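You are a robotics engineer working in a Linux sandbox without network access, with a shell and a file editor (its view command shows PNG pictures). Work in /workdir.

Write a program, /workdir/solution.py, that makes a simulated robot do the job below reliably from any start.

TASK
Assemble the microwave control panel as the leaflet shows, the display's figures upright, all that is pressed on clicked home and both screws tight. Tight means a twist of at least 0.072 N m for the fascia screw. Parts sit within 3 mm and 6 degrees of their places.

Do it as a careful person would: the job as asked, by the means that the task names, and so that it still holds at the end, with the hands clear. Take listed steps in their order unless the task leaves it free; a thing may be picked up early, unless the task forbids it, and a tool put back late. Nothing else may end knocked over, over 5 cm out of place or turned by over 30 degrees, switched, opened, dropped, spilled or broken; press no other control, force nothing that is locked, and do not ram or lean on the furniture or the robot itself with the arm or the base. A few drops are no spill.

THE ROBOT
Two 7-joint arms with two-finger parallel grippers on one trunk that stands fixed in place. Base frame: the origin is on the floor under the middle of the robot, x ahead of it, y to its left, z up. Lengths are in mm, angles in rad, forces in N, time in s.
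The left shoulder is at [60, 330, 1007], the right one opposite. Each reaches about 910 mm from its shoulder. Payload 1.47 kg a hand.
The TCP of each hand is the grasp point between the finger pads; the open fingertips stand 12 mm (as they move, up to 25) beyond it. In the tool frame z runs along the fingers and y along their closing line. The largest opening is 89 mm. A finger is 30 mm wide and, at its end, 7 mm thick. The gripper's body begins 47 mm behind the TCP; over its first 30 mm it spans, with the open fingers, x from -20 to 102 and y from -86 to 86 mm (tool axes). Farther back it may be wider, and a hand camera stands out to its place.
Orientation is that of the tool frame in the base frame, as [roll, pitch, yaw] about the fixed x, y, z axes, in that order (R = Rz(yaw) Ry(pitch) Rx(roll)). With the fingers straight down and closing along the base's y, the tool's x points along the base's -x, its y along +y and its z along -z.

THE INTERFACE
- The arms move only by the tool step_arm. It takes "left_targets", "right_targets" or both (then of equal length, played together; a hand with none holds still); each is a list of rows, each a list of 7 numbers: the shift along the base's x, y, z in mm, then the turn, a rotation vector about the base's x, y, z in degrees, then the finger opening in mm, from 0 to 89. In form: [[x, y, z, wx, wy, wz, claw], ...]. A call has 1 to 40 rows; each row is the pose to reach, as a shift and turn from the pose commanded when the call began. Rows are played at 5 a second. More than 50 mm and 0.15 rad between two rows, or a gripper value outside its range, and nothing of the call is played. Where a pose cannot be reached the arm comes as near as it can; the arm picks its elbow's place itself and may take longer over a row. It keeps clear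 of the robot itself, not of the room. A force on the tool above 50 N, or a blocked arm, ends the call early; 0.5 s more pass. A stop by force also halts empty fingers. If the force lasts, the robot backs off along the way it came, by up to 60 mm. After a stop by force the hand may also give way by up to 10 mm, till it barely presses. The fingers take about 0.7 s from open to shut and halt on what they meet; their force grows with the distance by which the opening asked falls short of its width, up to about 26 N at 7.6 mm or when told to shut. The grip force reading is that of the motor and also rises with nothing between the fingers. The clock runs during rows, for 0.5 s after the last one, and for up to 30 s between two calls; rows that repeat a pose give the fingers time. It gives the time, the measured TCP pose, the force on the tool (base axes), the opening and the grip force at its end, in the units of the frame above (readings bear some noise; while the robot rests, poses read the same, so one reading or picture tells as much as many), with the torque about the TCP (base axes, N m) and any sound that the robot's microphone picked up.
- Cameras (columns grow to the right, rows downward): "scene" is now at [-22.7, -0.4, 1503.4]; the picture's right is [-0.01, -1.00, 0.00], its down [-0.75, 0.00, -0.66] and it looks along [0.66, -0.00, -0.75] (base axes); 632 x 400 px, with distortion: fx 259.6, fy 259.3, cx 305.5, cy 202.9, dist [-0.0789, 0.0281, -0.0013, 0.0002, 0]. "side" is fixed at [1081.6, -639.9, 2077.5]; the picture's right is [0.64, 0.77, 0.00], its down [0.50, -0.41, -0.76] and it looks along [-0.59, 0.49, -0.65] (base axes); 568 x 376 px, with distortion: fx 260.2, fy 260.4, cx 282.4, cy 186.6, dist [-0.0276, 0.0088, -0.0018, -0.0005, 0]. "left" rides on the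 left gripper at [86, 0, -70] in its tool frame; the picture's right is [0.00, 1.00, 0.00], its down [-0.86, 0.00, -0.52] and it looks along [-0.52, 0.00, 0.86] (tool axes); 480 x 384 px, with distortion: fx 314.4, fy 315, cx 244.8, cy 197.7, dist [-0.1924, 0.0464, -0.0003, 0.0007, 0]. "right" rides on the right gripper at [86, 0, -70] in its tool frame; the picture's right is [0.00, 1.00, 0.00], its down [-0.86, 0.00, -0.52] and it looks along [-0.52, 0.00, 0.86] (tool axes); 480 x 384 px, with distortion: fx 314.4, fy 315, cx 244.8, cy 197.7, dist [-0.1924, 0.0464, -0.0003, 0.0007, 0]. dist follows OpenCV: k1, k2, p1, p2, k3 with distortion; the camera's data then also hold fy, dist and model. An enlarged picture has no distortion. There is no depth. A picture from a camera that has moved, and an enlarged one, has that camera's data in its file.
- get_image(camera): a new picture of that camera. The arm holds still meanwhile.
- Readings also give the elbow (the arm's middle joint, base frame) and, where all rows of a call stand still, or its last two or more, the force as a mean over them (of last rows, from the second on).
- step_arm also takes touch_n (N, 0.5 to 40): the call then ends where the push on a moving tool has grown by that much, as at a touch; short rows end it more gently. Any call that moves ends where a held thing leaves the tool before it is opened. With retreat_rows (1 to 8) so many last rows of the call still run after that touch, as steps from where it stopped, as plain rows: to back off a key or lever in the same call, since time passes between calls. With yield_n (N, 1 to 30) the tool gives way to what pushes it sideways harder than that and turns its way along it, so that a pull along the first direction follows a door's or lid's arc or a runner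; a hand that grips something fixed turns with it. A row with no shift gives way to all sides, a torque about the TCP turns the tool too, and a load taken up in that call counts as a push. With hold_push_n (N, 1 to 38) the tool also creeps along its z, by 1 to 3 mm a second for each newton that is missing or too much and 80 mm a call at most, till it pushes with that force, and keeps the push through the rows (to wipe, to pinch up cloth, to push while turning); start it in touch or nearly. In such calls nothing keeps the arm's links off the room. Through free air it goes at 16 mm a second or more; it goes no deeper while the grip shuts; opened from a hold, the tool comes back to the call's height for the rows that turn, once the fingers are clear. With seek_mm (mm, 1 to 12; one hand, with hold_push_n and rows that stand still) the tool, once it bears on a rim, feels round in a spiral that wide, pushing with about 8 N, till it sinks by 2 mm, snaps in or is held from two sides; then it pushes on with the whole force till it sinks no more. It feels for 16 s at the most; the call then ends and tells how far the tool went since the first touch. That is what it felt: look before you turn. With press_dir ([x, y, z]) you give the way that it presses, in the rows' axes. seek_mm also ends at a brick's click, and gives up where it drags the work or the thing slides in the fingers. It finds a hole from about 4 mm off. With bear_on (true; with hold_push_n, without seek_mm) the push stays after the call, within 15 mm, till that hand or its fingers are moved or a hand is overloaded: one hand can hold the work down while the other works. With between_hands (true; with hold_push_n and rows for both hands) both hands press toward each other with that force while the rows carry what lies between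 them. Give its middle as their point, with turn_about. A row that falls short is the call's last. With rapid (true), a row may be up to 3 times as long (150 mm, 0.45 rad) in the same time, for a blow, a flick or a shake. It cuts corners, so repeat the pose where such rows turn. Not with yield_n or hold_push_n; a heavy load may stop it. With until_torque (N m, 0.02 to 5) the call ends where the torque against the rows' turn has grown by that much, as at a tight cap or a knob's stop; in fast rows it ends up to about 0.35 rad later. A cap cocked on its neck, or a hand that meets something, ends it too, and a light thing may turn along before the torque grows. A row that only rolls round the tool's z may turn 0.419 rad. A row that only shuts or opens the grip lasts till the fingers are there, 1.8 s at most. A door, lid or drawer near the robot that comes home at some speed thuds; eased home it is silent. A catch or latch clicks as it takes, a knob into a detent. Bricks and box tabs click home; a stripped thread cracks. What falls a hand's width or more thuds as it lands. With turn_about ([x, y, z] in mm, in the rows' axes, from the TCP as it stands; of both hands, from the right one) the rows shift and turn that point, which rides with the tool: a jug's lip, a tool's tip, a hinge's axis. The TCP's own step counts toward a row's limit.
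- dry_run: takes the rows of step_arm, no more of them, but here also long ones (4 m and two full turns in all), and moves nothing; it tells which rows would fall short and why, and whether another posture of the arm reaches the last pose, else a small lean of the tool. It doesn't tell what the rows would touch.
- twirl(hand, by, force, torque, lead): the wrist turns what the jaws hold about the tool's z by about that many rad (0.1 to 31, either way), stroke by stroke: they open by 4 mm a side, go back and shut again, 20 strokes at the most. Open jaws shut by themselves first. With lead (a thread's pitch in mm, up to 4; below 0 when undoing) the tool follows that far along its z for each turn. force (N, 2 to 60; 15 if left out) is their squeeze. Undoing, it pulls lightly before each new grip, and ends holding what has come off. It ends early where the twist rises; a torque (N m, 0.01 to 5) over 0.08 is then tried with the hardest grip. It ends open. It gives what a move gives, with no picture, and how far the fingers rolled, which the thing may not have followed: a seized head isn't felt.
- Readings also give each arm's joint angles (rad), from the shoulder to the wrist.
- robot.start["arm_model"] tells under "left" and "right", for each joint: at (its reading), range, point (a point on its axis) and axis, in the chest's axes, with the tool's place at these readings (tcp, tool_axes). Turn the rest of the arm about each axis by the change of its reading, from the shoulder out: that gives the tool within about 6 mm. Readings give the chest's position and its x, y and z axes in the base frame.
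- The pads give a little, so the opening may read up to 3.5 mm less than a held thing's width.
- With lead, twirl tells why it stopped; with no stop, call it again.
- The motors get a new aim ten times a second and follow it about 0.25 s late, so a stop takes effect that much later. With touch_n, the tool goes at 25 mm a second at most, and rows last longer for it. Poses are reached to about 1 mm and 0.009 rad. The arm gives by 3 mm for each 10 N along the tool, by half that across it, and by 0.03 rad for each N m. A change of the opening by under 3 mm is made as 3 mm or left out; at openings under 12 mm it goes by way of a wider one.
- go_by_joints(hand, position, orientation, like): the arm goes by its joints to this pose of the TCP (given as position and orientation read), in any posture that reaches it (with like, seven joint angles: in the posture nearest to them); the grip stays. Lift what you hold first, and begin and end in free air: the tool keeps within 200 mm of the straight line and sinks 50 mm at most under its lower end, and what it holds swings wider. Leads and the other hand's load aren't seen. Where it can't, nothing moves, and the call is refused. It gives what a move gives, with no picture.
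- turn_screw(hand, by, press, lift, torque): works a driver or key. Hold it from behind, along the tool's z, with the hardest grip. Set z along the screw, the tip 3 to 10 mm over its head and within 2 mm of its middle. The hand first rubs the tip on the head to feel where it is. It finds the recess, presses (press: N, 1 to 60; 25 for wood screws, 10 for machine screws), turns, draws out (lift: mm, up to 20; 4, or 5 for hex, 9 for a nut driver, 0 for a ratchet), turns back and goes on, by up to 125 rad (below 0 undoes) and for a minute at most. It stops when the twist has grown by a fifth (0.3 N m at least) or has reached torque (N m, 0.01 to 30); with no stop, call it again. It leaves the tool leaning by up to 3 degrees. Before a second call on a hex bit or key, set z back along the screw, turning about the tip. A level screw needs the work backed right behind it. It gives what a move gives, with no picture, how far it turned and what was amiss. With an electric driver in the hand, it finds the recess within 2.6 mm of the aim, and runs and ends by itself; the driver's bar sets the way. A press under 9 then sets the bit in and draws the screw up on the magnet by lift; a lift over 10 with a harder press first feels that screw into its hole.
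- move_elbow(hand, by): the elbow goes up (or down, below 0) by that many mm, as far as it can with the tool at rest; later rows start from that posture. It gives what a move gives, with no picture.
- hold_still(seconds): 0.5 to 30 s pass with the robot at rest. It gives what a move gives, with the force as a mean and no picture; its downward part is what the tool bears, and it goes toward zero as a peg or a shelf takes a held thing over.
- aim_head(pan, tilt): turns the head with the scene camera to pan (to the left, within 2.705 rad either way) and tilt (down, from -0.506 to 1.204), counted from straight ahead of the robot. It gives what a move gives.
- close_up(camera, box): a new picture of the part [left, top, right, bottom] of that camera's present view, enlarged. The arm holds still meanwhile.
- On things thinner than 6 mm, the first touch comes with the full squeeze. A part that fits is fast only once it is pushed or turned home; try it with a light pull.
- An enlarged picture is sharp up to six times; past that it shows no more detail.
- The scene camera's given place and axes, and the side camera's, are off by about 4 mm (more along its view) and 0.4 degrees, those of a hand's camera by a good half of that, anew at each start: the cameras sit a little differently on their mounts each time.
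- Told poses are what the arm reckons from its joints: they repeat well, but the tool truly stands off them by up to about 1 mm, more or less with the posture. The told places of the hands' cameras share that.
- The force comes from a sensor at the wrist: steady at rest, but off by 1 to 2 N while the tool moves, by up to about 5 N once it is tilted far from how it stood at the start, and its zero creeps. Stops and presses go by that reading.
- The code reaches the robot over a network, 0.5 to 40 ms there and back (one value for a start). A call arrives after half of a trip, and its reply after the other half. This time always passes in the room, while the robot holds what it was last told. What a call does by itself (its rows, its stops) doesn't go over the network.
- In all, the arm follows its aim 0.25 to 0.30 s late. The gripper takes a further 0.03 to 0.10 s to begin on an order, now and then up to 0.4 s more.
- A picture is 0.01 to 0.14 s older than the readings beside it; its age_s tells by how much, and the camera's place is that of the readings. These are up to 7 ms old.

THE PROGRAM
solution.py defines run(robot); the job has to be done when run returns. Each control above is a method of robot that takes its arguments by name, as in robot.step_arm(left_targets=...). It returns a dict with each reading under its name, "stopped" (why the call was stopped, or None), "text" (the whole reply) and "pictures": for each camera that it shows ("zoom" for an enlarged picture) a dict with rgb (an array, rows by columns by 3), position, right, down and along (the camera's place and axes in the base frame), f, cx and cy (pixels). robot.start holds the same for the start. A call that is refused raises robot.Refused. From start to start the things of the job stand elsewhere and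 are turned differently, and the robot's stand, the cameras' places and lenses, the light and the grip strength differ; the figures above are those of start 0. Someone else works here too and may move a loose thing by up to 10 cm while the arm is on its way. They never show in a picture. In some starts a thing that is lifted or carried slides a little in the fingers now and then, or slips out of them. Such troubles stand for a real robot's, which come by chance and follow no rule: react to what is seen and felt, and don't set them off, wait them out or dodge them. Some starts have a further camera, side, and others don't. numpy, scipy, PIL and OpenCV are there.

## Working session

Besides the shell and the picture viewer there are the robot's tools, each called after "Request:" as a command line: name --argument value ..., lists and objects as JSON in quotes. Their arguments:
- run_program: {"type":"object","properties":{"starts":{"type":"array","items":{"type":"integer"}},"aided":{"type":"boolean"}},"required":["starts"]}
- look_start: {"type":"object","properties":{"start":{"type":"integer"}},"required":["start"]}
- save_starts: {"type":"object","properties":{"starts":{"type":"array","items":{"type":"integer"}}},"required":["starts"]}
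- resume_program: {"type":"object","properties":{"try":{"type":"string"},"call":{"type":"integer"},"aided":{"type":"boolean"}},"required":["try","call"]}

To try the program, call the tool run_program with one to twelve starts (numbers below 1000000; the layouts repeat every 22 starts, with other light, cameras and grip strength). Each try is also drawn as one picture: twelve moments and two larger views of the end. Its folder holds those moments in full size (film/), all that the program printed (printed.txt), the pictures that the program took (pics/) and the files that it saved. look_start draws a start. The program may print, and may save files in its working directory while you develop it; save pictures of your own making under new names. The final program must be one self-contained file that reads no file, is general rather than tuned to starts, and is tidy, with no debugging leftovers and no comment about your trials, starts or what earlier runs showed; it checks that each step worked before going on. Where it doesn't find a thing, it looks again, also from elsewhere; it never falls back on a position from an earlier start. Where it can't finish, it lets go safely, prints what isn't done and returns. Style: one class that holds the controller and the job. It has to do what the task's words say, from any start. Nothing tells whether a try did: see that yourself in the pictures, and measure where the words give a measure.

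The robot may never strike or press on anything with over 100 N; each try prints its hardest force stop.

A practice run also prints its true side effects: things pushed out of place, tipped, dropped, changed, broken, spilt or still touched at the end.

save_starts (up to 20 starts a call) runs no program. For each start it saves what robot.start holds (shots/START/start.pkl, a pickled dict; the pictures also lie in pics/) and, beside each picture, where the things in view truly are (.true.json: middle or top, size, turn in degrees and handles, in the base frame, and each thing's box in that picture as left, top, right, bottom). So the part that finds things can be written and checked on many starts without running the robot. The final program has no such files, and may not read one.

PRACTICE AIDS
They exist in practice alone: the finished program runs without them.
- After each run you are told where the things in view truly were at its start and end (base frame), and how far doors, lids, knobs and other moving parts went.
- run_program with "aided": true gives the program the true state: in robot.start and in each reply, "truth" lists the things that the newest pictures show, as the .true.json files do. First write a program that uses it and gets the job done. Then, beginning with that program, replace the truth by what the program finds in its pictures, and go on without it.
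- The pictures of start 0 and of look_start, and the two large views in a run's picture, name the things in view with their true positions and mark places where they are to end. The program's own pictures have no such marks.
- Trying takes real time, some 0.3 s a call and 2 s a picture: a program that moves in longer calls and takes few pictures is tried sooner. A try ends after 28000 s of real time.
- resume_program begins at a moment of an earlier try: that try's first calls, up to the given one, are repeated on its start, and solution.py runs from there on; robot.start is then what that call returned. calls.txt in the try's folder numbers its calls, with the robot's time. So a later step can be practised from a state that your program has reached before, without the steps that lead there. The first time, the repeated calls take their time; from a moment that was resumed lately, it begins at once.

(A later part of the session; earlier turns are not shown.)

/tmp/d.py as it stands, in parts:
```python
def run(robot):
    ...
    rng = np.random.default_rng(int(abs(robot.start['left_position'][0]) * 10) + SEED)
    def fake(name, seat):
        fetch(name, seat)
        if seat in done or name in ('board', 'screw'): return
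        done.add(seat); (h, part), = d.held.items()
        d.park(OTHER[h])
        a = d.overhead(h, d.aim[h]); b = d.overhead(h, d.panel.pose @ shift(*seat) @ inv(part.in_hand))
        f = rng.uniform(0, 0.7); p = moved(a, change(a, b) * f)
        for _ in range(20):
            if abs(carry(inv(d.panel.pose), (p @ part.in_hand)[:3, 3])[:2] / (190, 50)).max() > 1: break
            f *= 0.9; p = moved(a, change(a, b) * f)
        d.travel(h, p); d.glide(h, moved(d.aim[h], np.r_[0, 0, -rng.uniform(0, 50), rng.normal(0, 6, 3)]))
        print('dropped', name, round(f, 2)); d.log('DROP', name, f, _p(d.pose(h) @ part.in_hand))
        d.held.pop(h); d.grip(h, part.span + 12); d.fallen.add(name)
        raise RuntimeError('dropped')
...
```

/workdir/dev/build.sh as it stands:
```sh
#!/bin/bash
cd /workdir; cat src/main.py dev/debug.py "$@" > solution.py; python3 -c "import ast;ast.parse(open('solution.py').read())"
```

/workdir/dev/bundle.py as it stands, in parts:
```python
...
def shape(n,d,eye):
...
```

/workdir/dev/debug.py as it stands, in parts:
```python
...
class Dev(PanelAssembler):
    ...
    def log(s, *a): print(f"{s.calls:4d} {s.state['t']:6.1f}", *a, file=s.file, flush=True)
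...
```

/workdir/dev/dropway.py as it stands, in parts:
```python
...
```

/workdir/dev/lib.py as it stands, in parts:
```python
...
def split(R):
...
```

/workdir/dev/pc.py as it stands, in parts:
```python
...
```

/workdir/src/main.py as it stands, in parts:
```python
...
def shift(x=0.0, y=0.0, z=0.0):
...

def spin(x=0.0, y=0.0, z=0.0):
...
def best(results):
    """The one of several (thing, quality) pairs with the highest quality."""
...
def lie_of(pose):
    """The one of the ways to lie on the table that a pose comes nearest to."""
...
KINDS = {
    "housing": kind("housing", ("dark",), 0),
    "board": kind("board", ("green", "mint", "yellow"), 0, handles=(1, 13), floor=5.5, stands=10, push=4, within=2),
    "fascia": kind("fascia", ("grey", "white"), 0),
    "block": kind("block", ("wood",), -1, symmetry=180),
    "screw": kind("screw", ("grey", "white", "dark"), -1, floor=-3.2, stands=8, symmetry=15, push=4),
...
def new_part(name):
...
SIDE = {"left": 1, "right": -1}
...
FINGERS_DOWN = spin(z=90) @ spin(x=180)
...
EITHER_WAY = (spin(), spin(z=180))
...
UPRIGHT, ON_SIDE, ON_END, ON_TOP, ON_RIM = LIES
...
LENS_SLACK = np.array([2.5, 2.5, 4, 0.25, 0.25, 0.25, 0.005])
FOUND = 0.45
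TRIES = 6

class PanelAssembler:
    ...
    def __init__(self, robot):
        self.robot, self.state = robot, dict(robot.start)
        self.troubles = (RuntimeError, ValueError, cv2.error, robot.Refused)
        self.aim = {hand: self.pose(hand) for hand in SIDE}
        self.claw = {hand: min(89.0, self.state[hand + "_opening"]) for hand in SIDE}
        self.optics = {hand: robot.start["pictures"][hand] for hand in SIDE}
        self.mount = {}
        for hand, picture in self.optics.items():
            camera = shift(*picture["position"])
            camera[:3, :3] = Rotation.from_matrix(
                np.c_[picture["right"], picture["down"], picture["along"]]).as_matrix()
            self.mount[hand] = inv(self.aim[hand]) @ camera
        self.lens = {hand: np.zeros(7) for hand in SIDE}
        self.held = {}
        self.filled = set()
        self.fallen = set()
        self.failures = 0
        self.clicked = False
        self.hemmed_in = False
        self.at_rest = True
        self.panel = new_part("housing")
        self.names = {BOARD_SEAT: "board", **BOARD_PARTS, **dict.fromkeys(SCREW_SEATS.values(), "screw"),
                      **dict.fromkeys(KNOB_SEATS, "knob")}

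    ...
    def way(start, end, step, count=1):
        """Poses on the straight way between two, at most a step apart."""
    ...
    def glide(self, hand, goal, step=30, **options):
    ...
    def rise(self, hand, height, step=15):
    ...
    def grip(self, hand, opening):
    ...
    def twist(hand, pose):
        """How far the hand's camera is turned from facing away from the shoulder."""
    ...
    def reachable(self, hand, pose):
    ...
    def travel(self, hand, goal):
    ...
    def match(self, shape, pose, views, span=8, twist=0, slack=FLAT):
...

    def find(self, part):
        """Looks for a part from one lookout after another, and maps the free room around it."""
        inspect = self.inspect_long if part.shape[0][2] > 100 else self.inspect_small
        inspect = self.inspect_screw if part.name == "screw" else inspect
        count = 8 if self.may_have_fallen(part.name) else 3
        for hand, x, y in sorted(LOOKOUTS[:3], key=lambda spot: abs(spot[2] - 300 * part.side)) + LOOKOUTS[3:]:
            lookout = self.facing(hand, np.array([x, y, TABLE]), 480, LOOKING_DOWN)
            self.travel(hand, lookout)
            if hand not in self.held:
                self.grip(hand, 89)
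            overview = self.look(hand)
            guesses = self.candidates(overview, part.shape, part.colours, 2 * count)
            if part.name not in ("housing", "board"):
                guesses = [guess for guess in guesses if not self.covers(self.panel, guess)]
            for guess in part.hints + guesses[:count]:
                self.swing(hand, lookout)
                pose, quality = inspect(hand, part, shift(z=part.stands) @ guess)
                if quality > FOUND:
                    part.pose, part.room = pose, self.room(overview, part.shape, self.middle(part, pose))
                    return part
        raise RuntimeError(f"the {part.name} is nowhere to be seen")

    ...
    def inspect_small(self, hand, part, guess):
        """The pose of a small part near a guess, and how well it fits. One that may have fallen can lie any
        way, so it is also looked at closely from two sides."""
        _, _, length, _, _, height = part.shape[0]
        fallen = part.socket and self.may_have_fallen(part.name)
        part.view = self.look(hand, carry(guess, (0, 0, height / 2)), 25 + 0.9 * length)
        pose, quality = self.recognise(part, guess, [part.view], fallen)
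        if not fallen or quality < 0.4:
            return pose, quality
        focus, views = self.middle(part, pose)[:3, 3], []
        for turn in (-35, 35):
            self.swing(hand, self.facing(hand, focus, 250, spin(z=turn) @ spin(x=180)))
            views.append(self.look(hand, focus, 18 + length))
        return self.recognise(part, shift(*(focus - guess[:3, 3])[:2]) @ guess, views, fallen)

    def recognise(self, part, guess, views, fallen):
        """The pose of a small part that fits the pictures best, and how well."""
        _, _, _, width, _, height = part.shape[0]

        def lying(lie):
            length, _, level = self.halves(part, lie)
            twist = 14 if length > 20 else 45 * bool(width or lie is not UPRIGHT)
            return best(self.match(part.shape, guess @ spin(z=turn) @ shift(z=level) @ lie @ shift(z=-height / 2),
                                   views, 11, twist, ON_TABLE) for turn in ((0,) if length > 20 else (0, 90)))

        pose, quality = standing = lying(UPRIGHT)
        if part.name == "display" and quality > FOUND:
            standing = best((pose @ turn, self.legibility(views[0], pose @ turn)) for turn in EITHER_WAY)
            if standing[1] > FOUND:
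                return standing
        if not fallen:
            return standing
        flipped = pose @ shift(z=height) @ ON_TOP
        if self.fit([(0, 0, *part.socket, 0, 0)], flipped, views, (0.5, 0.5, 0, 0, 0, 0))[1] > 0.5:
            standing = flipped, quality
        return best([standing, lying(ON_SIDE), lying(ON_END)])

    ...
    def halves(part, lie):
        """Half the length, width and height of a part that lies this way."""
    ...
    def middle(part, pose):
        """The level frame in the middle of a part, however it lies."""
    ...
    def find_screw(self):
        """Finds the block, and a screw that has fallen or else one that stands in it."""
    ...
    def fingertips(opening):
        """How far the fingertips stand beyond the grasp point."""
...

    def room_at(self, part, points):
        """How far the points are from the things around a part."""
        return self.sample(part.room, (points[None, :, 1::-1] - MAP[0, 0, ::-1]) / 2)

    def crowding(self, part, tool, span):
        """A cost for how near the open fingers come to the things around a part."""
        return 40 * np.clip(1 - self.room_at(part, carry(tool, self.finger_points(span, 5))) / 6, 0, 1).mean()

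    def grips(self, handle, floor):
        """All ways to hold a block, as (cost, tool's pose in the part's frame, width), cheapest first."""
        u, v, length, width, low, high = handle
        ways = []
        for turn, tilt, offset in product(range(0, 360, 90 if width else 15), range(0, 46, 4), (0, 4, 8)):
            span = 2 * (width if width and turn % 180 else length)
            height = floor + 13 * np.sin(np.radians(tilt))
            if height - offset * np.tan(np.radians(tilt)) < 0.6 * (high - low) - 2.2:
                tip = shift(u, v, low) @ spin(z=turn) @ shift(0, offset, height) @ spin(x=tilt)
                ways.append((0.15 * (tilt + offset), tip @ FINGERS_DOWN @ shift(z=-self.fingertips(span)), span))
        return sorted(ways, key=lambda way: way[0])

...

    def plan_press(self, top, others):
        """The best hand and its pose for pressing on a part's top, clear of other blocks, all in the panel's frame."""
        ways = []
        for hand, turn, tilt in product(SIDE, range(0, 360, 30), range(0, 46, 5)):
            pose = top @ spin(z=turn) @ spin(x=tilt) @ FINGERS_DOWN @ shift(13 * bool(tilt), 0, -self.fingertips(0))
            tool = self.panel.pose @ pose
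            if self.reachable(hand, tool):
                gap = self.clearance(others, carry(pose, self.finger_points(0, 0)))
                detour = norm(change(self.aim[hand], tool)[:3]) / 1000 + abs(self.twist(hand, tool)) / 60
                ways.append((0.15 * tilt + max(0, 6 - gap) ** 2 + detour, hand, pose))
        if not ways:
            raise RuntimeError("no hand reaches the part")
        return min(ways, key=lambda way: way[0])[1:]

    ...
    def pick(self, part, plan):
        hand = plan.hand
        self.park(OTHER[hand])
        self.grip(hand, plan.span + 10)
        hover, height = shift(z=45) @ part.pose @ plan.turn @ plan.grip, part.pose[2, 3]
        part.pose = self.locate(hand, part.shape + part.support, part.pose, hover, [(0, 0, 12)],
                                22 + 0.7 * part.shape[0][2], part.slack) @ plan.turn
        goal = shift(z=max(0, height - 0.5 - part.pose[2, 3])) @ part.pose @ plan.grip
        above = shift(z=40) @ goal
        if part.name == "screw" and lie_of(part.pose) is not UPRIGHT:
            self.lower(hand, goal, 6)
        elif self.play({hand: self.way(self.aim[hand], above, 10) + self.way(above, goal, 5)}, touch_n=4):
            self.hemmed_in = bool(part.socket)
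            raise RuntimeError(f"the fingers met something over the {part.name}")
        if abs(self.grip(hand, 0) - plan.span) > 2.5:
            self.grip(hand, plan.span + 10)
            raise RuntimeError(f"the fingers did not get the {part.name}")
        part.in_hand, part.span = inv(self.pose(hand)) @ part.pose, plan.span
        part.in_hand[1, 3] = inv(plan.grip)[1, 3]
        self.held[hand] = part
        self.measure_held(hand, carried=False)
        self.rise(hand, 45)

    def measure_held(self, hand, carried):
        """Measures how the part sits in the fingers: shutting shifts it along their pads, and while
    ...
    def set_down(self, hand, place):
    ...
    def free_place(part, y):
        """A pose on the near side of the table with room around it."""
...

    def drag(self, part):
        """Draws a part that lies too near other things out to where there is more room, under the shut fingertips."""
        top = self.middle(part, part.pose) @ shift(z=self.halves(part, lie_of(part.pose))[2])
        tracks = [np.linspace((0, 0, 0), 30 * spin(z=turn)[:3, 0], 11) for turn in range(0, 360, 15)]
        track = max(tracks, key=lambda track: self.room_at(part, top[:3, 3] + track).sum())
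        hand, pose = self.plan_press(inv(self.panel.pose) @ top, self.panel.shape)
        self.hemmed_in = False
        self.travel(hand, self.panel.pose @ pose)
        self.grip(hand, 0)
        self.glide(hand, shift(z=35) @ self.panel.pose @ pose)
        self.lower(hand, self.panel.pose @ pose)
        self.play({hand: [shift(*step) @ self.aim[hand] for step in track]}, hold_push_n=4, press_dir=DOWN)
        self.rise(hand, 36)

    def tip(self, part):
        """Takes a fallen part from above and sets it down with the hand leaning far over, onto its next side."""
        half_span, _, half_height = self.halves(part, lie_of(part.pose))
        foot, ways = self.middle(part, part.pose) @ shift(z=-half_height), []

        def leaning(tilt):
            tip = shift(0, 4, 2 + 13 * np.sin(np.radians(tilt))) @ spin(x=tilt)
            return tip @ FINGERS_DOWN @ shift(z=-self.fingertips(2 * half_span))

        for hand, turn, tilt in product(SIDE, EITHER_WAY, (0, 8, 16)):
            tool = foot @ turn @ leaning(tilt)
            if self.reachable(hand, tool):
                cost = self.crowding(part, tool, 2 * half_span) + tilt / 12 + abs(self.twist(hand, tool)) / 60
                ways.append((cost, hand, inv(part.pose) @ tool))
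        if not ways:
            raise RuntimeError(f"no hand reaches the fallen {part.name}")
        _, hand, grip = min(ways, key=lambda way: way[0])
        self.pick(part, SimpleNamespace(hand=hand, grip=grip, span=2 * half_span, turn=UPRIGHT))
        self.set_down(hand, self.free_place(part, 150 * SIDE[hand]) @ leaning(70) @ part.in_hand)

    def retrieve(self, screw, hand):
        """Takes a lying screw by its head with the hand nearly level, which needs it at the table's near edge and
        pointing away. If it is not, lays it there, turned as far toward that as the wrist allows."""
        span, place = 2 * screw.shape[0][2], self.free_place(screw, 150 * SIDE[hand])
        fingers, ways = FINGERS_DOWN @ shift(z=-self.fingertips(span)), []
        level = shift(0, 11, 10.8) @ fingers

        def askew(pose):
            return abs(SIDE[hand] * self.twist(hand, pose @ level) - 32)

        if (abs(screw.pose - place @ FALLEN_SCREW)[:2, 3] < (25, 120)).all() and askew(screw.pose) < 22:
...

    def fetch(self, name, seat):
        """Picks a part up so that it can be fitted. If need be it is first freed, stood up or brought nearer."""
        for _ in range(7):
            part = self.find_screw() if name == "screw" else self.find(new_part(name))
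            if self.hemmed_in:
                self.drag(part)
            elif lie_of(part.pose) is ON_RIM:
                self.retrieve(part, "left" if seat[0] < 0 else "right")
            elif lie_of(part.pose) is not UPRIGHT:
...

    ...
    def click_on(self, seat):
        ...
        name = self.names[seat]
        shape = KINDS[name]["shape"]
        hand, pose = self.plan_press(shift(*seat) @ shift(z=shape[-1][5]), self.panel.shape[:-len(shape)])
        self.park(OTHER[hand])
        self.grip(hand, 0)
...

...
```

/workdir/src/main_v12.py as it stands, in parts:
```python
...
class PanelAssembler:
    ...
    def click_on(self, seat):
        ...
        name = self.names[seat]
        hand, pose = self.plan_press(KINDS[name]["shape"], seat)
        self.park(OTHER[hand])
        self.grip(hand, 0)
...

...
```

```bash
cd /workdir; cat > dev/sh.sh <<'E'
#!/bin/bash
# usage: dev/sh.sh run fromDropNumber lines
grep -v " m[0-9][0-9][0-9] \|find housing\|peg_br\|legib\|CHECK\|hold \|HEARD snap\|  find \|measure_held \[\|  grip [1-9]\|recognise" /workdir/runs/$1/log.txt | awk -v n=$2 '/DROP/{c++} c>=n' | head -$3 | sed 's/TRUE [a-z -]*/T/; s/RuntimeError//; s/  */ /g' | cut -c1-140; echo
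E
chmod +x dev/sh.sh; dev/sh.sh 094_start12 3 100 | tail -32 | head -20; dev/sh.sh 094_start16 3 60 | grep -A14 "STEP 6"; dev/sh.sh 094_start20 4 12;  dev/sh.sh 094_start3 1 12
```

```text
 603 856.8 plan_press left tilt 0 [-64.4 -56.0 38.0]@60.3
 605 863.2 grip 0.0 22.6
 608 869.4 lower err [0.6 -0.1 -0.5 -0.1 0.0 -0.1] F [0.2 0.1 0.6]
 610 873.3 drag done [589.7 130.4 746.9]@-62.6 -> [552.3 126.6 810.7]@-32.7
 622 886.4 inspect_small relay lie 1 q 0.97 [581.7 126.1 746.9] T[582.0 127.0 747.0]@-63.0 tilt 90 z [740.0, 754.0]
 622 886.4 pick fallen right 19.8 [579.1 124.8 769.6]@27.3 tilt 16 crowd 3.6
 630 900.4 FAIL tip ('the fingers met something over the relay')
 649 927.5 inspect_small relay lie 1 q 0.98 [581.6 126.2 746.9] T[582.0 127.0 747.0]@-63.0 tilt 90 z [740.0, 754.0]
 649 927.5 plan_press left tilt 0 [-63.5 -57.1 38.0]@60.3
 651 933.6 grip 0.0 22.8
 654 939.5 lower err [0.5 -1.2 -0.7 -0.0 0.0 -0.0] F [-0.2 0.3 0.9]
 656 943.5 drag done [589.0 129.9 746.9]@-62.7 -> [551.7 125.7 810.7]@-32.7
 668 956.6 inspect_small relay lie 1 q 0.95 [580.8 126.1 746.9] T[581.0 127.0 747.0]@-63.0 tilt 90 z [740.0, 754.0]
 668 956.6 pick fallen right 19.8 [578.2 124.7 769.6]@27.1 tilt 16 crowd 2.8
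 676 971.4 FAIL tip ('the fingers met something over the relay')
 695 1001.2 inspect_small relay lie 1 q 0.98 [580.6 126.0 746.9] T[581.0 127.0 747.0]@-63.0 tilt 90 z [740.0, 754.0]
 695 1001.2 plan_press left tilt 0 [-63.6 -58.0 38.0]@60.1
 697 1007.4 grip 0.0 22.7
 700 1013.4 lower err [0.1 -0.1 -0.6 0.1 0.1 -0.1] F [-0.2 0.3 0.7]
 702 1017.4 drag done [588.0 129.7 746.9]@-62.9 -> [552.0 134.1 811.9]@-33.0
 439 596.6 STEP 6 click a relay on
 451 610.0 inspect_small relay lie 0 q 0.98 [661.1 216.4 748.2] T[662.0 216.0 748.0]@-128.0 tilt 0 z [740.0, 757.0]
 451 610.0 plan left tilt 0 grip [-0.0 0.0 28.0]@90.0 twist -27/27
 478 645.5 inspect_small relay lie 0 q 0.98 [661.2 216.5 748.2] T[662.0 216.0 748.0]@-128.0 tilt 0 z [740.0, 757.0]
 478 645.5 plan_press left tilt 0 [-199.5 31.8 40.7]@89.5
 480 650.6 grip 0.0 22.8
 483 656.5 lower err [0.2 0.0 -0.5 0.0 -0.0 -0.0] F [0.2 -0.4 0.8]
 485 660.4 drag done [661.2 216.5 740.0]@-127.9 -> [690.4 224.1 816.5]@-7.9
 497 673.7 inspect_small relay lie 0 q 0.99 [660.3 216.0 748.2] T[661.0 216.0 748.0]@-132.0 tilt 0 z [740.0, 757.0]
 497 673.7 plan left tilt 0 grip [-0.0 0.0 28.0]@90.0 twist -31/27
 524 709.8 inspect_small relay lie 0 q 0.98 [660.3 215.9 748.2] T[661.0 216.0 748.0]@-132.0 tilt 0 z [740.0, 757.0]
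 524 709.8 plan_press left tilt 0 [-199.2 31.0 40.7]@85.9
 526 715.2 grip 0.0 22.7
 529 721.2 lower err [0.4 0.0 -0.5 -0.1 0.0 0.0] F [0.5 -0.4 0.7]
 531 725.1 drag done [660.3 215.9 740.0]@-131.6 -> [689.8 224.0 816.2]@-11.6
 620 861.1 DROP relay 0.655864455143674 [668.1 67.2 836.6]@-69.3
 621 862.2 HEARD thud
 640 885.7 inspect_small relay lie 0 q 0.40 [731.4 100.6 748.2] T[733.0 101.0 750.0]@-76.0 tilt 73 z [740.0, 761.0]
 673 922.0 inspect_small relay lie 0 q 0.65 [730.3 100.2 748.2] T[733.0 101.0 750.0]@-76.0 tilt 73 z [740.0, 761.0]
 673 922.0 plan left tilt 0 grip [-0.0 0.0 28.0]@90.0 twist 34/44
 700 960.9 inspect_small relay lie 0 q 0.44 [730.9 100.8 748.2] T[733.0 101.0 750.0]@-76.0 tilt 73 z [740.0, 761.0]
 710 972.8 inspect_small relay lie 0 q 0.42 [730.7 100.6 748.2] T[733.0 101.0 750.0]@-76.0 tilt 73 z [740.0, 761.0]
 732 997.2 inspect_small relay lie 0 q 0.64 [730.2 100.2 748.2] T[733.0 101.0 750.0]@-76.0 tilt 73 z [740.0, 761.0]
 732 997.2 plan left tilt 0 grip [-0.0 0.0 28.0]@90.0 twist 33/44
 763 1038.8 inspect_small relay lie 0 q 0.46 [731.3 100.7 748.2] T[733.0 101.0 750.0]@-76.0 tilt 73 z [740.0, 761.0]
 763 1038.8 plan left tilt 4 grip [-0.0 -1.7 28.8]@90.0 twist 31/44
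 789 1074.3 inspect_small relay lie 0 q 0.40 [730.9 100.7 748.2] T[733.0 101.0 750.0]@-76.0 tilt 73 z [740.0, 761.0]

 100 136.7 DROP display 0.2631278879317199 [631.7 253.4 809.8]@-115.1
 120 161.8 inspect_small display lie 0 q 0.44 [626.9 256.3 751.3] T[630.0 253.0 758.0]@-127.0 tilt 13 z [740.0, 776.0]
 155 205.9 inspect_small display lie 0 q 0.41 [627.2 255.9 751.3] T[630.0 253.0 758.0]@-127.0 tilt 13 z [740.0, 776.0]
 215 274.0 inspect_small display lie 0 q 0.44 [627.0 256.2 751.3] T[630.0 253.0 758.0]@-127.0 tilt 13 z [740.0, 776.0]
 256 319.1 inspect_small display lie 0 q 0.43 [626.7 256.1 751.3] T[630.0 253.0 758.0]@-127.0 tilt 13 z [740.0, 776.0]
 272 336.5 FAIL find ('the display is nowhere to be seen')
 290 364.4 inspect_small display lie 1 q 0.40 [627.0 256.7 751.9] T[630.0 253.0 758.0]@-127.0 tilt 13 z [740.0, 776.0]
 317 396.9 inspect_small display lie 1 q 0.45 [627.3 256.4 751.9] T[630.0 253.0 758.0]@-127.0 tilt 13 z [740.0, 776.0]
 317 396.9 pick fallen left 55.8 [625.7 257.7 766.5]@-40.4 tilt 16 crowd 7.9
 325 407.8 FAIL tip ('the fingers met something over the display')
 344 431.6 inspect_small display lie 0 q 0.43 [626.8 256.2 751.3] T[630.0 253.0 758.0]@-127.0 tilt 13 z [740.0, 776.0]
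 414 508.1 inspect_small display lie 0 q 0.43 [627.1 256.1 751.3] T[630.0 253.0 758.0]@-127.0 tilt 13 z [740.0, 776.0]
```

```bash
cd /workdir; python3 - <<'E'
import re,collections
for run in ('094_start3','094_start20','094_start12','094_start16'):
    L=open(f'runs/{run}/log.txt').read().split('\n')
    by=collections.OrderedDict(); step=None; st={}
    for l in L:
        if 'STEP' in l: step=l.split()[6] if len(l.split())>6 else ''
        m=re.match(r'\s*(\d+)\s+\S+\s+m\d+ lying q=(\S+) \[(\S+) (\S+)',l)
        if m:
            c=int(m[1]); by.setdefault(c,[]).append((float(m[2]),round(float(m[3])),round(float(m[4])))); st[c]=step
    calls={int(l.split()[0]):l.split()[3] for l in open(f'runs/{run}/calls.txt') if l[0].isdigit()}
    out=[]
    for c,v in by.items():
        close=calls.get(c-2)=='go_by_joints' and calls.get(c-3)=='close_up' and calls.get(c-5)=='go_by_joints'
        if close: out.append((st[c][:4],)+max(v))
    print(run,' '.join(f'{a}:{q:.2f}({x},{y})' for a,q,x,y in out))
E
```

```text
094_start3 disp:0.44(627,256) disp:0.42(826,129) disp:0.20(822,145) disp:0.36(863,373) disp:0.32(721,246) disp:0.23(957,-28) disp:0.41(627,256) disp:0.35(848,-176) disp:0.00(866,359) disp:0.30(847,-188) disp:0.28(685,-332) disp:0.00(561,158) disp:0.44(627,256) disp:0.38(846,-190) disp:0.20(824,134) disp:0.50(630,253) disp:0.43(627,256) disp:0.56(842,370) disp:0.32(852,383) disp:0.37(718,242) disp:0.40(636,249) disp:0.39(824,130) disp:0.33(915,204) disp:0.17(956,-16) disp:0.45(636,249) disp:0.43(627,256) disp:0.41(825,130) disp:0.20(822,145) disp:0.31(862,373) disp:0.21(817,132) disp:0.36(840,-188) disp:0.43(627,256) disp:0.34(824,141) disp:0.43(627,256) disp:0.41(825,138) disp:0.21(823,145) disp:0.51(841,368) disp:0.37(854,385) disp:0.39(733,243) disp:0.44(627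,256) disp:0.38(825,129) disp:0.00(866,360) disp:0.33(825,144) disp:0.30(694,-321) disp:0.30(737,239) disp:0.44(636,249) disp:0.35(824,132) disp:0.21(823,134) disp:0.58(630,252) disp:0.48(627,256) disp:0.53(856,376) disp:0.37(854,384) disp:0.00(910,216) disp:0.40(627,256) disp:0.42(825,130) disp:0.25(822,134) disp:0.36(857,360) disp:0.38(905,200) disp:0.17(944,-14) disp:0.25(686,-332) disp:0.36(828,148) disp:0.00(865,361) disp:0.44(689,-335) disp:0.31(694,-324) disp:0.35(737,239) disp:0.42(636,249) disp:0.37(847,-190) disp:0.40(627,256) disp:0.41(826,128) disp:0.21(822,134) disp:0.55(857,377) disp:0.33(848,378) disp:0.08(911,219)
094_start20 disp:0.98(613,256) disp:0.98(613,256) disp:0.97(614,256) disp:0.99(613,256) disp:0.97(614,257) disp:0.97(545,270) disp:0.98(555,270) disp:0.97(544,270) buzz:0.81(732,356) buzz:0.95(541,245) buzz:0.98(535,247) rela:0.97(524,247) rela:0.99(535,249) rela:0.99(742,241) rela:0.40(731,101) rela:0.39(731,101) rela:0.65(730,100) rela:0.44(731,101) rela:0.42(731,101) rela:0.64(730,100) rela:0.46(731,101) rela:0.40(731,101) rela:0.61(730,100) rela:0.41(731,101) rela:0.60(731,100)
094_start12 disp:0.99(593,302) disp:0.99(553,253) disp:0.97(541,243) buzz:0.88(696,238) buzz:0.95(697,237) buzz:0.94(709,230) buzz:0.75(535,123) buzz:0.98(541,-66) buzz:0.98(535,-70) rela:0.99(642,274) rela:0.97(591,131) rela:0.98(591,131) rela:0.97(590,131) rela:0.97(590,130) rela:0.97(589,130) rela:0.98(589,130) rela:0.95(588,130) rela:0.98(588,130) rela:0.96(587,130) rela:0.98(587,129) rela:0.98(586,129)
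094_start16 disp:0.98(543,204) disp:0.98(552,243) disp:0.97(541,245) buzz:0.85(718,222) buzz:0.98(542,150) buzz:0.97(535,149) rela:0.98(775,248) rela:0.98(661,216) rela:0.98(661,216) rela:0.99(660,216) rela:0.98(660,216) rela:0.96(660,216) rela:0.97(660,216) rela:0.98(658,216) rela:0.99(658,216) rela:0.98(658,215) rela:0.98(658,215) rela:0.98(658,214)
```

```bash
cd /workdir; python3 - <<'E'
s=open('src/main.py').read()
def rep(a,b):
    global s
    assert s.count(a)==1,(s.count(a),a)
    s=s.replace(a,b)
def between(a,b): return s[s.index(a):s.index(b)]
v12=open('src/main_v12.py').read()
def old(a,b): return v12[v12.index(a):v12.index(b)]
rep("            self.hemmed_in = bool(part.socket)\n","")
rep("        self.hemmed_in = False\n        self.at_rest","        self.at_rest")
rep(between('    def plan_press(self','        for hand, turn, tilt in product(SIDE, range(0, 360, 30)'),old('    def plan_press(self','        for hand, turn, tilt in product(SIDE, range(0, 360, 30)'))
rep('''        shape = KINDS[name]["shape"]
        hand, pose = self.plan_press(shift(*seat) @ shift(z=shape[-1][5]), self.panel.shape[:-len(shape)])
''','''        hand, pose = self.plan_press(KINDS[name]["shape"], seat)
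''')
rep(between('    def room_at(self','    def grips(self'),old('    def crowding(self','    def grips(self'))
rep(between('    def drag(self','    def retrieve(self'),
'''    def tip(self, part):
        """Takes a fallen part from above and sets it down with the hand leaning far over, onto its next side."""
        plan = self.plan_from_above(part, (0, 180), (4,))
        self.pick(part, plan)
        place = self.free_place(part, 150 * SIDE[plan.hand])
        self.set_down(plan.hand, place @ self.leaning(70, 4, plan.span) @ part.in_hand)

    def dislodge(self, part):
        """Takes a part that is hemmed in or lies aslant, as deep as the fingers get, and lays it in a free place."""
        plan = self.plan_from_above(part, range(0, 360, 90), (-10, 0, 10))
        hand, tool = plan.hand, part.pose @ plan.grip
        self.travel(hand, tool)
        self.grip(hand, plan.span + 10)
        self.glide(hand, shift(z=45) @ tool)
        self.glide(hand, tool, 1.5, touch_n=3)
        self.rise(hand, 0.7)
        self.take(hand, part, plan, 10)
        self.rise(hand, 45)
        self.set_down(hand, self.free_place(part, 150 * SIDE[hand]) @ plan.lean @ inv(plan.grip))

''')
rep('''        if abs(self.grip(hand, 0) - plan.span) > 2.5:
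            self.grip(hand, plan.span + 10)
            raise RuntimeError(f"the fingers did not get the {part.name}")
        part.in_hand, part.span = inv(self.pose(hand)) @ part.pose, plan.span
        part.in_hand[1, 3] = inv(plan.grip)[1, 3]
        self.held[hand] = part
        self.measure_held(hand, carried=False)
        self.rise(hand, 45)
''','''        self.take(hand, part, plan, 2.5)
        self.measure_held(hand, carried=False)
        self.rise(hand, 45)

    def take(self, hand, part, plan, tolerance):
        """Shuts the fingers, which have to halt within a tolerance of the planned width."""
        if abs(self.grip(hand, 0) - plan.span) > tolerance:
            self.grip(hand, plan.span + 10)
            raise RuntimeError(f"the fingers did not get the {part.name}")
        part.in_hand, part.span = inv(self.pose(hand)) @ part.pose, self.state[hand + "_opening"]
        part.in_hand[1, 3] = inv(plan.grip)[1, 3]
        self.held[hand] = part
''')
rep('''    def plan_press(self''','''    def leaning(self, tilt, offset, span):
        """The hand's pose with the fingers just clear of the table, over the middle of a part's foot."""
        tip = shift(0, offset, 2 + 13 * np.sin(np.radians(tilt))) @ spin(x=tilt)
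        return tip @ FINGERS_DOWN @ shift(z=-self.fingertips(span))

    def plan_from_above(self, part, turns, offsets):
        """The best hand and grip for taking a small part from above, however it lies."""
        *spans, height = 2 * self.halves(part, lie_of(part.pose))
        foot, ways = self.middle(part, part.pose) @ shift(z=-height / 2), []
        for hand, turn, offset, tilt in product(SIDE, turns, offsets, (0, 8, 16, 24)):
            span = spans[turn // 90 % 2]
            lean = self.leaning(tilt, offset, span)
            tool = foot @ spin(z=turn) @ lean
            if self.reachable(hand, tool):
                plan = SimpleNamespace(hand=hand, grip=inv(part.pose) @ tool, span=span, turn=UPRIGHT, lean=lean)
                cost = self.crowding(part, tool, span) + (2 * tilt + abs(offset)) / 12
                ways.append((cost + abs(self.twist(hand, tool)) / 60, plan))
        if not ways:
            raise RuntimeError(f"no hand reaches the fallen {part.name}")
        return min(ways, key=lambda way: way[0])[1]

    def plan_press(self''')
rep('''        for _ in range(7):
            part = self.find_screw() if name == "screw" else self.find(new_part(name))
            if self.hemmed_in:
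                self.drag(part)
            elif lie_of(part.pose) is ON_RIM:
''','''        if name in self.fallen and KINDS[name]["socket"] and self.failures in (2, 4):
            self.dislodge(self.find(new_part(name), FAINT))
        for _ in range(6):
            part = self.find_screw() if name == "screw" else self.find(new_part(name))
            if lie_of(part.pose) is ON_RIM:
''')
rep('    def find(self, part):','    def find(self, part, least=FOUND):')
rep('''                if quality > FOUND:
                    part.pose, part.room''','''                if quality > least:
                    part.pose, part.room''')
rep('FOUND = 0.45\n','FOUND, FAINT = 0.45, 0.15\n')
rep('''        if not fallen or quality < 0.4:
            return pose, quality
        focus,''','''        if not fallen:
            return pose, quality
        if quality < 0.4:
            return pose, 0
        focus,''')
rep('''        return self.recognise(part, shift(*(focus - guess[:3, 3])[:2]) @ guess, views, fallen)
''','''        pose, quality = self.recognise(part, shift(*(focus - guess[:3, 3])[:2]) @ guess, views, fallen)
        return pose, quality ** 2
''')
rep('''        if part.name == "display" and quality > FOUND:
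            standing = best((pose @ turn, self.legibility(views[0], pose @ turn)) for turn in EITHER_WAY)
            if standing[1] > FOUND:
                return standing
''','''        if part.name == "display" and quality > FOUND:
            pose, legibility = standing = best((pose @ turn, self.legibility(views[0], pose @ turn))
                                               for turn in EITHER_WAY)
            if legibility > FOUND:
                return pose, quality
''')
open('src/main.py','w').write(s)
E
awk 'length>120' src/main.py; sed -i "s/^_wrap('drag'.*/_wrap('dislodge', lambda s, r, p: 'done')\n_wrap('plan_from_above', lambda s, r, p, *a: f'{r.hand} {r.span:.0f} {_p(p.pose @ r.grip)} tilt {_tilt(p.pose @ r.grip):.0f} crowd {s.crowding(p, p.pose @ r.grip, r.span):.1f}')\n_wrap('take', lambda s, r, h, p, plan, t: f'{p.span} err {_f(change(p.pose @ plan.grip, s.pose(h))[:3])}' if t > 3 else None)/; /^Dev.pick = _pk/d" dev/debug.py; grep -n "ll \|^rep" /dev/null; sed -n '/def inspect_small/,/def inspect_screw/p' src/main.py; grep -h legibility runs/094*/log.txt | awk '{print $4}' | sort -n | tr '\n' ' '
```

```text
    def inspect_small(self, hand, part, guess):
        """The pose of a small part near a guess, and how well it fits. One that may have fallen can lie any
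        way, so it is also looked at closely from two sides."""
        _, _, length, _, _, height = part.shape[0]
        fallen = part.socket and self.may_have_fallen(part.name)
        part.view = self.look(hand, carry(guess, (0, 0, height / 2)), 25 + 0.9 * length)
        pose, quality = self.recognise(part, guess, [part.view], fallen)
        if not fallen:
            return pose, quality
        if quality < 0.4:
            return pose, 0
        focus, views = self.middle(part, pose)[:3, 3], []
        for turn in (-35, 35):
            self.swing(hand, self.facing(hand, focus, 250, spin(z=turn) @ spin(x=180)))
            views.append(self.look(hand, focus, 18 + length))
        pose, quality = self.recognise(part, shift(*(focus - guess[:3, 3])[:2]) @ guess, views, fallen)
        return pose, quality ** 2

    def recognise(self, part, guess, views, fallen):
        """The pose of a small part that fits the pictures best, and how well."""
        _, _, _, width, _, height = part.shape[0]

        def lying(lie):
            length, _, level = self.halves(part, lie)
            twist = 14 if length > 20 else 45 * bool(width or lie is not UPRIGHT)
            return best(self.match(part.shape, guess @ spin(z=turn) @ shift(z=level) @ lie @ shift(z=-height / 2),
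                                   views, 11, twist, ON_TABLE) for turn in ((0,) if length > 20 else (0, 90)))

        pose, quality = standing = lying(UPRIGHT)
        if part.name == "display" and quality > FOUND:
            pose, legibility = standing = best((pose @ turn, self.legibility(views[0], pose @ turn))
                                               for turn in EITHER_WAY)
            if legibility > FOUND:
                return pose, quality
        if not fallen:
            return standing
        flipped = pose @ shift(z=height) @ ON_TOP
        if self.fit([(0, 0, *part.socket, 0, 0)], flipped, views, (0.5, 0.5, 0, 0, 0, 0))[1] > 0.5:
            standing = flipped, quality
        return best([standing, lying(ON_SIDE), lying(ON_END)])

    def inspect_screw(self, hand, screw, guess):
0.09 0.10 0.10 0.11 0.11 0.11 0.11 0.11 0.11 0.11 0.12 0.12 0.12 0.12 0.12 0.12 0.13 0.13 0.13 0.13 0.13 0.14 0.14 0.14 0.15 0.15 0.15 0.15 0.15 0.16 0.16 0.16 0.16 0.16 0.17 0.17 0.17 0.18 0.19 0.19 0.20 0.20 0.20 0.20 0.21 0.21 0.21 0.23 0.23 0.23 0.23 0.24 0.24 0.24 0.24 0.24 0.24 0.24 0.24 0.24 0.25 0.25 0.25 0.25 0.25 0.26 0.26 0.26 0.43 0.64 0.64 0.64 0.64 0.65 0.67 0.68 0.68 0.68 0.69 0.70 0.70 0.70 0.71 0.71 0.71 0.71 0.71 0.72 0.73 0.73 0.74 0.74 
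```

```bash
cd /workdir; sed -i 's/        if name in self.fallen and KINDS\[name\]\["socket"\] and self.failures in (2, 4):/        if KINDS[name]["socket"] and self.failures in (2, 4):/' src/main.py; sed -i "s/    def fake(name, seat):/    def fake(name, seat):/" dev/dropway.py; (cat dev/dropway.py; echo "STOP = 6") > /tmp/d.py; dev/build.sh /tmp/d.py
```

```text
(no output)
```

Request:
run_program --starts '[12,3,16,20]' --aided true

```text
start 12: the program ran to its end; ended at 877 s after 634 calls; force stops 0; side effects: none; picture: runs/095_start12/film.png
truly, at the start (base frame, mm): panel housing middle [637.0, 59.0, 759.0], turned -93.0 degrees; panel circuit board middle [747.0, 68.0, 768.0], turned -87.0 degrees; panel fascia middle [862.0, 84.0, 755.0], turned -87.0 degrees; display module middle [607.0, 334.0, 751.0], turned -103.0 degrees; plug-in relay middle [562.0, 171.0, 748.0], turned -68.0 degrees; plug-in relay middle [643.0, 275.0, 748.0], turned -62.0 degrees; buzzer middle [763.0, 308.0, 747.0], turned -76.0 degrees; blue panel button middle [691.0, -273.0, 746.0], turned -99.0 degrees; yellow panel button middle [539.0, -201.0, 746.0], turned -60.0 degrees; white panel button middle [552.0, -258.0, 746.0], turned -102.0 degrees; red panel button middle [665.0, -206.0, 746.0], turned -90.0 degrees; green panel button middle [624.0, -157.0, 746.0], turned -123.0 degrees; panel knob middle [726.0, 262.0, 748.0], turned -74.0 degrees; panel knob middle [781.0, 375.0, 748.0], turned -109.0 degrees; board rest middle [747.0, 68.0, 745.0], turned -87.0 degrees
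truly, at the end (base frame, mm): panel housing middle [637.0, 59.0, 759.0], turned -93.0 degrees; panel circuit board middle [636.0, 59.0, 774.0], turned -93.0 degrees; panel fascia middle [862.0, 84.0, 755.0], turned -87.0 degrees; display module middle [640.0, 129.0, 770.0], turned -93.0 degrees; plug-in relay middle [644.0, -9.0, 767.0], turned -93.0 degrees; plug-in relay middle [646.0, 29.0, 767.0], turned -93.0 degrees; buzzer middle [643.0, -44.0, 765.0], turned -98.0 degrees; yellow panel button middle [539.0, -201.0, 746.0], turned -60.0 degrees; green panel button middle [624.0, -157.0, 746.0], turned -123.0 degrees; panel knob middle [726.0, 262.0, 748.0], turned -74.0 degrees; panel knob middle [781.0, 375.0, 748.0], turned -109.0 degrees; board rest middle [747.0, 68.0, 745.0], turned -87.0 degrees; fascia screw block middle [748.0, -182.0, 748.0], turned -68.0 degrees; purple screwdriver middle [843.0, -314.0, 755.0], turned -16.0 degrees; leaflet middle [1030.0, -37.0, 873.0], turned -91.0 degrees
dropped display 0.4
Try 1 to click a display on failed: dropped.
Try 2 to click a display on failed: the fingers met something over the display.
dropped buzzer 0.39
Try 1 to click a buzzer on failed: dropped.
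dropped relay 0.33
Try 1 to click a relay on failed: dropped.
dropped relay 0.44
Try 1 to click a relay on failed: dropped.

start 3: the program ran to its end; ended at 625 s after 456 calls; force stops 0; side effects: none; picture: runs/095_start3/film.png
truly, at the start (base frame, mm): panel housing middle [611.0, 50.0, 759.0], turned -90.0 degrees; panel circuit board middle [749.0, 17.0, 768.0], turned -89.0 degrees; panel fascia middle [832.0, -16.0, 755.0], turned -86.0 degrees; display module middle [643.0, 307.0, 751.0], turned -116.0 degrees; plug-in relay middle [783.0, 197.0, 748.0], turned -71.0 degrees; plug-in relay middle [633.0, 391.0, 748.0], turned -59.0 degrees; buzzer middle [715.0, 407.0, 747.0], turned -118.0 degrees; blue panel button middle [575.0, -203.0, 746.0], turned -80.0 degrees; yellow panel button middle [542.0, -155.0, 746.0], turned -72.0 degrees; white panel button middle [525.0, -214.0, 746.0], turned -115.0 degrees; red panel button middle [693.0, -98.0, 746.0], turned -67.0 degrees; green panel button middle [559.0, -250.0, 746.0], turned -73.0 degrees; panel knob middle [730.0, 234.0, 748.0], turned -76.0 degrees; panel knob middle [858.0, 368.0, 748.0], turned -123.0 degrees; fascia screw middle [734.0, -177.0, 757.0], turned -82.0 degrees; fascia screw middle [738.0, -212.0, 757.0], turned -82.0 degrees
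truly, at the end (base frame, mm): panel housing middle [611.0, 50.0, 759.0], turned -90.0 degrees; panel circuit board middle [610.0, 50.0, 774.0], turned -90.0 degrees; panel fascia middle [832.0, -16.0, 755.0], turned -86.0 degrees; display module middle [611.0, 120.0, 770.0], turned -90.0 degrees; plug-in relay middle [783.0, 197.0, 748.0], turned -71.0 degrees; plug-in relay middle [633.0, 391.0, 748.0], turned -59.0 degrees; buzzer middle [660.0, 170.0, 747.0], turned -121.0 degrees; blue panel button middle [575.0, -203.0, 746.0], turned -80.0 degrees; yellow panel button middle [542.0, -155.0, 746.0], turned -72.0 degrees; white panel button middle [525.0, -214.0, 746.0], turned -115.0 degrees; red panel button middle [693.0, -98.0, 746.0], turned -67.0 degrees; panel knob middle [730.0, 234.0, 748.0], turned -76.0 degrees; panel knob middle [858.0, 368.0, 748.0], turned -123.0 degrees; fascia screw middle [734.0, -177.0, 757.0], turned -82.0 degrees; fascia screw middle [738.0, -212.0, 757.0], turned -82.0 degrees; purple screwdriver middle [746.0, -317.0, 755.0], turned 5.0 degrees
dropped display 0.26
Try 1 to click a display on failed: dropped.
Try 2 to click a display on failed: the fingers met something over the display.
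dropped buzzer 0.5
Try 1 to click a buzzer on failed: dropped.
Try 2 to click a buzzer on failed: the fingers met something over the buzzer.
Try 3 to click a buzzer on failed: the fingers did not get the buzzer.
Try 4 to click a buzzer on failed: the fingers met something over the buzzer.
Try 5 to click a buzzer on failed: the fingers did not get the buzzer.
Try 6 to click a buzzer on failed: the fingers met something over the buzzer.
Not done: click a buzzer on, click a relay on, click a relay on, fit the fascia, set the left screw in, set the right screw in, tighten the left screw, tighten the right screw, read the buttons' colours, click button 1 on, click button 2 on, click button 3 on, click button 4 on, click button 5 on, click knob 1 on, click knob 2 on.

start 16: the program ran to its end; ended at 624 s after 470 calls; force stops 0; side effects: none; picture: runs/095_start16/film.png
truly, at the start (base frame, mm): panel housing middle [605.0, 22.0, 759.0], turned -98.0 degrees; panel circuit board middle [720.0, 94.0, 768.0], turned -90.0 degrees; panel fascia middle [823.0, -22.0, 755.0], turned -87.0 degrees; display module middle [605.0, 311.0, 751.0], turned -105.0 degrees; plug-in relay middle [776.0, 247.0, 748.0], turned -79.0 degrees; plug-in relay middle [716.0, 330.0, 748.0], turned -97.0 degrees; buzzer middle [723.0, 417.0, 747.0], turned -73.0 degrees; blue panel button middle [778.0, -245.0, 746.0], turned -107.0 degrees; yellow panel button middle [521.0, -108.0, 746.0], turned -74.0 degrees; white panel button middle [665.0, -329.0, 746.0], turned -114.0 degrees; red panel button middle [568.0, -196.0, 746.0], turned -101.0 degrees; green panel button middle [524.0, -193.0, 746.0], turned -111.0 degrees; panel knob middle [648.0, 238.0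, 748.0], turned -101.0 degrees; panel knob middle [813.0, 379.0, 748.0], turned -82.0 degrees; fascia screw middle [739.0, -149.0, 757.0], turned -117.0 degrees; fascia screw middle [723.0, -181.0, 757.0], turned -117.0 degrees
truly, at the end (base frame, mm): panel housing middle [605.0, 22.0, 759.0], turned -98.0 degrees; panel circuit board middle [605.0, 22.0, 774.0], turned -98.0 degrees; panel fascia middle [823.0, -22.0, 755.0], turned -87.0 degrees; display module middle [614.0, 91.0, 770.0], turned -98.0 degrees; plug-in relay middle [612.0, -9.0, 767.0], turned -98.0 degrees; plug-in relay middle [626.0, 210.0, 747.0], turned -104.0 degrees; buzzer middle [603.0, -82.0, 765.0], turned -83.0 degrees; blue panel button middle [778.0, -245.0, 746.0], turned -107.0 degrees; yellow panel button middle [521.0, -108.0, 746.0], turned -74.0 degrees; white panel button middle [665.0, -329.0, 746.0], turned -114.0 degrees; red panel button middle [568.0, -196.0, 746.0], turned -101.0 degrees; green panel button middle [524.0, -193.0, 746.0], turned -111.0 degrees; panel knob middle [649.0, 237.0, 748.0], turned -101.0 degrees; panel knob middle [813.0, 379.0, 748.0], turned -82.0 degrees; fascia screw middle [739.0, -149.0, 757.0], turned -117.0 degrees; fascia screw middle [723.0, -181.0, 757.0], turned -117.0 degrees
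dropped display 0.39
Try 1 to click a display on failed: dropped.
dropped buzzer 0.4
Try 1 to click a buzzer on failed: dropped.
dropped relay 0.36
Try 1 to click a relay on failed: dropped.
Try 1 to click a relay on failed: the fingers met something over the relay.
Try 2 to click a relay on failed: the fingers met something over the relay.
Try 3 to click a relay on failed: the fingers did not get the relay.
Try 4 to click a relay on failed: the fingers met something over the relay.
Try 5 to click a relay on failed: the fingers did not get the relay.
Try 6 to click a relay on failed: the fingers met something over the relay.
Not done: click a relay on, fit the fascia, set the left screw in, set the right screw in, tighten the left screw, tighten the right screw, read the buttons' colours, click button 1 on, click button 2 on, click button 3 on, click button 4 on, click button 5 on, click knob 1 on, click knob 2 on.

start 20: the program ran to its end; ended at 992 s after 725 calls; force stops 0; side effects: none; picture: runs/095_start20/film.png
truly, at the start (base frame, mm): panel housing middle [600.0, 37.0, 759.0], turned -78.0 degrees; panel circuit board middle [739.0, 58.0, 768.0], turned -98.0 degrees; panel fascia middle [836.0, 84.0, 755.0], turned -94.0 degrees; display module middle [638.0, 307.0, 751.0], turned -109.0 degrees; plug-in relay middle [741.0, 241.0, 748.0], turned -69.0 degrees; plug-in relay middle [574.0, 272.0, 748.0], turned -80.0 degrees; buzzer middle [722.0, 398.0, 747.0], turned -114.0 degrees; blue panel button middle [696.0, -129.0, 746.0], turned -87.0 degrees; yellow panel button middle [738.0, -131.0, 746.0], turned -94.0 degrees; white panel button middle [707.0, -289.0, 746.0], turned -115.0 degrees; red panel button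 middle [614.0, -208.0, 746.0], turned -94.0 degrees; green panel button middle [616.0, -255.0, 746.0], turned -90.0 degrees; panel knob middle [709.0, 326.0, 748.0], turned -56.0 degrees; panel knob middle [782.0, 292.0, 748.0], turned -57.0 degrees; fascia screw middle [729.0, -189.0, 757.0], turned -120.0 degrees; fascia screw middle [711.0, -220.0, 757.0], turned -120.0 degrees
truly, at the end (base frame, mm): panel housing middle [600.0, 37.0, 759.0], turned -78.0 degrees; panel circuit board middle [600.0, 37.0, 774.0], turned -78.0 degrees; panel fascia middle [836.0, 84.0, 755.0], turned -94.0 degrees; display module middle [586.0, 106.0, 770.0], turned -79.0 degrees; plug-in relay middle [617.0, 10.0, 767.0], turned -78.0 degrees; plug-in relay middle [624.0, -27.0, 767.0], turned -78.0 degrees; buzzer middle [632.0, -62.0, 765.0], turned 33.0 degrees; blue panel button middle [696.0, -129.0, 746.0], turned -87.0 degrees; yellow panel button middle [738.0, -131.0, 746.0], turned -94.0 degrees; white panel button middle [707.0, -289.0, 746.0], turned -115.0 degrees; red panel button middle [614.0, -208.0, 746.0], turned -94.0 degrees; panel knob middle [709.0, 326.0, 748.0], turned -56.0 degrees; panel knob middle [782.0, 292.0, 748.0], turned -57.0 degrees; fascia screw middle [729.0, -189.0, 757.0], turned -120.0 degrees; fascia screw middle [711.0, -220.0, 757.0], turned -120.0 degrees; board rest middle [739.0, 58.0, 745.0], turned -98.0 degrees
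dropped display 0.29
Try 1 to click a display on failed: dropped.
Try 2 to click a display on failed: the fingers met something over the display.
dropped buzzer 0.14
Try 1 to click a buzzer on failed: dropped.
dropped relay 0.14
Try 1 to click a relay on failed: dropped.
Try 1 to click a relay on failed: the fingers met something over the relay.
Try 2 to click a relay on failed: the fingers met something over the relay.
dropped relay 0.1
Try 3 to click a relay on failed: dropped.
```

```bash
cd /workdir; dev/sh.sh 095_start3 2 13; dev/sh.sh 095_start16 3 60 | grep -A12 "STEP 6"; grep -h "take\|dislodge" runs/095*/log.txt | cut -c1-120; a=$(grep -m1 "FAIL dislodge" runs/095_start3/log.txt | awk '{print $1}'); b=$(grep -m1 "FAIL dislodge" runs/095_start16/log.txt | awk '{print $1}'); python3 dev/pc.py 095_start3:$((a-16)):$a 095_start16:$((b-16)):$b; python3 -c "
import cv2; im=cv2.imread('/tmp/m.png'); print(im.shape); cv2.imwrite('/tmp/m.png', im[:,:1200])"
```

```text
 317 446.0 DROP buzzer 0.4993666958161827 [668.4 175.8 845.1]@-91.4
 318 447.2 HEARD thud
 337 468.6 inspect_small buzzer lie 2 q 0.89 [656.2 165.8 746.9] T[657.0 165.0 747.0]@-119.0 tilt 90 z [739.0, 755.0]
 337 468.6 plan_from_above left 14 [659.7 163.9 766.8]@-28.7 tilt 0 crowd 7.3
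 345 478.9 FAIL tip ('the fingers met something over the buzzer')
 364 502.3 inspect_small buzzer lie 2 q 0.91 [656.4 165.7 746.9] T[657.0 165.0 747.0]@-119.0 tilt 90 z [739.0, 755.0]
 364 502.3 plan_from_above left 14 [665.1 160.8 766.8]@-29.1 tilt 0 crowd 3.7
 370 515.6 grip 0.0 17.1
 371 516.9 FAIL take ('the fingers did not get the buzzer')
 371 516.9 FAIL dislodge ('the fingers did not get the buzzer')
 390 539.6 inspect_small buzzer lie 2 q 0.86 [658.1 168.0 746.9] T[659.0 168.0 747.0]@-121.0 tilt 90 z [737.0, 757.0]
 390 539.6 plan_from_above left 14 [661.5 166.0 766.8]@-31.6 tilt 0 crowd 6.5
 398 550.0 FAIL tip ('the fingers met something over the buzzer')

 314 425.4 STEP 6 click a relay on
 326 438.6 inspect_small relay lie 1 q 0.97 [625.4 210.2 746.9] T[626.0 210.0 747.0]@-104.0 tilt 90 z [740.0, 754.0]
 326 438.6 plan_from_above left 20 [629.2 209.2 767.0]@-13.5 tilt 0 crowd 20.4
 334 448.2 FAIL tip ('the fingers met something over the relay')
 353 473.5 inspect_small relay lie 1 q 0.97 [625.5 210.1 746.9] T[626.0 210.0 747.0]@-104.0 tilt 90 z [740.0, 754.0]
 353 473.5 plan_from_above left 20 [629.4 209.1 767.0]@-13.5 tilt 0 crowd 20.4
 361 482.9 FAIL tip ('the fingers met something over the relay')
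 380 505.9 inspect_small relay lie 1 q 0.97 [625.3 210.2 746.9] T[626.0 210.0 747.0]@-104.0 tilt 90 z [740.0, 754.0]
 380 505.9 plan_from_above left 16 [627.6 219.9 766.9]@76.6 tilt 0 crowd 6.0
 386 518.4 grip 0.0 22.7
 387 519.5 FAIL take ('the fingers did not get the relay')
 387 519.5 FAIL dislodge ('the fingers did not get the relay')
 406 543.0 inspect_small relay lie 1 q 0.97 [625.3 210.1 746.9] T[626.0 210.0 747.0]@-104.0 tilt 90 z [740.0, 754.0]
 174  238.8   take 24.0 err [0.6 -0.3 9.5]
 182  253.3   dislodge done
 387  519.5   FAIL take RuntimeError('the fingers did not get the relay')
 387  519.5   FAIL dislodge RuntimeError('the fingers did not get the relay')
 440  588.5   FAIL take RuntimeError('the fingers did not get the relay')
 440  588.5   FAIL dislodge RuntimeError('the fingers did not get the relay')
 153  214.0   take 22.8 err [0.4 -0.2 0.1]
 161  227.9   dislodge done
 626  864.6   take 14.0 err [-0.2 -0.2 0.6]
 634  877.8   dislodge done
 153  212.7   take 23.1 err [-0.0 -0.1 0.9]
 161  226.3   dislodge done
 371  516.9   FAIL take RuntimeError('the fingers did not get the buzzer')
 371  516.9   FAIL dislodge RuntimeError('the fingers did not get the buzzer')
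 424  588.1   FAIL take RuntimeError('the fingers did not get the buzzer')
 424  588.1   FAIL dislodge RuntimeError('the fingers did not get the buzzer')
(480, 1800, 3)
```

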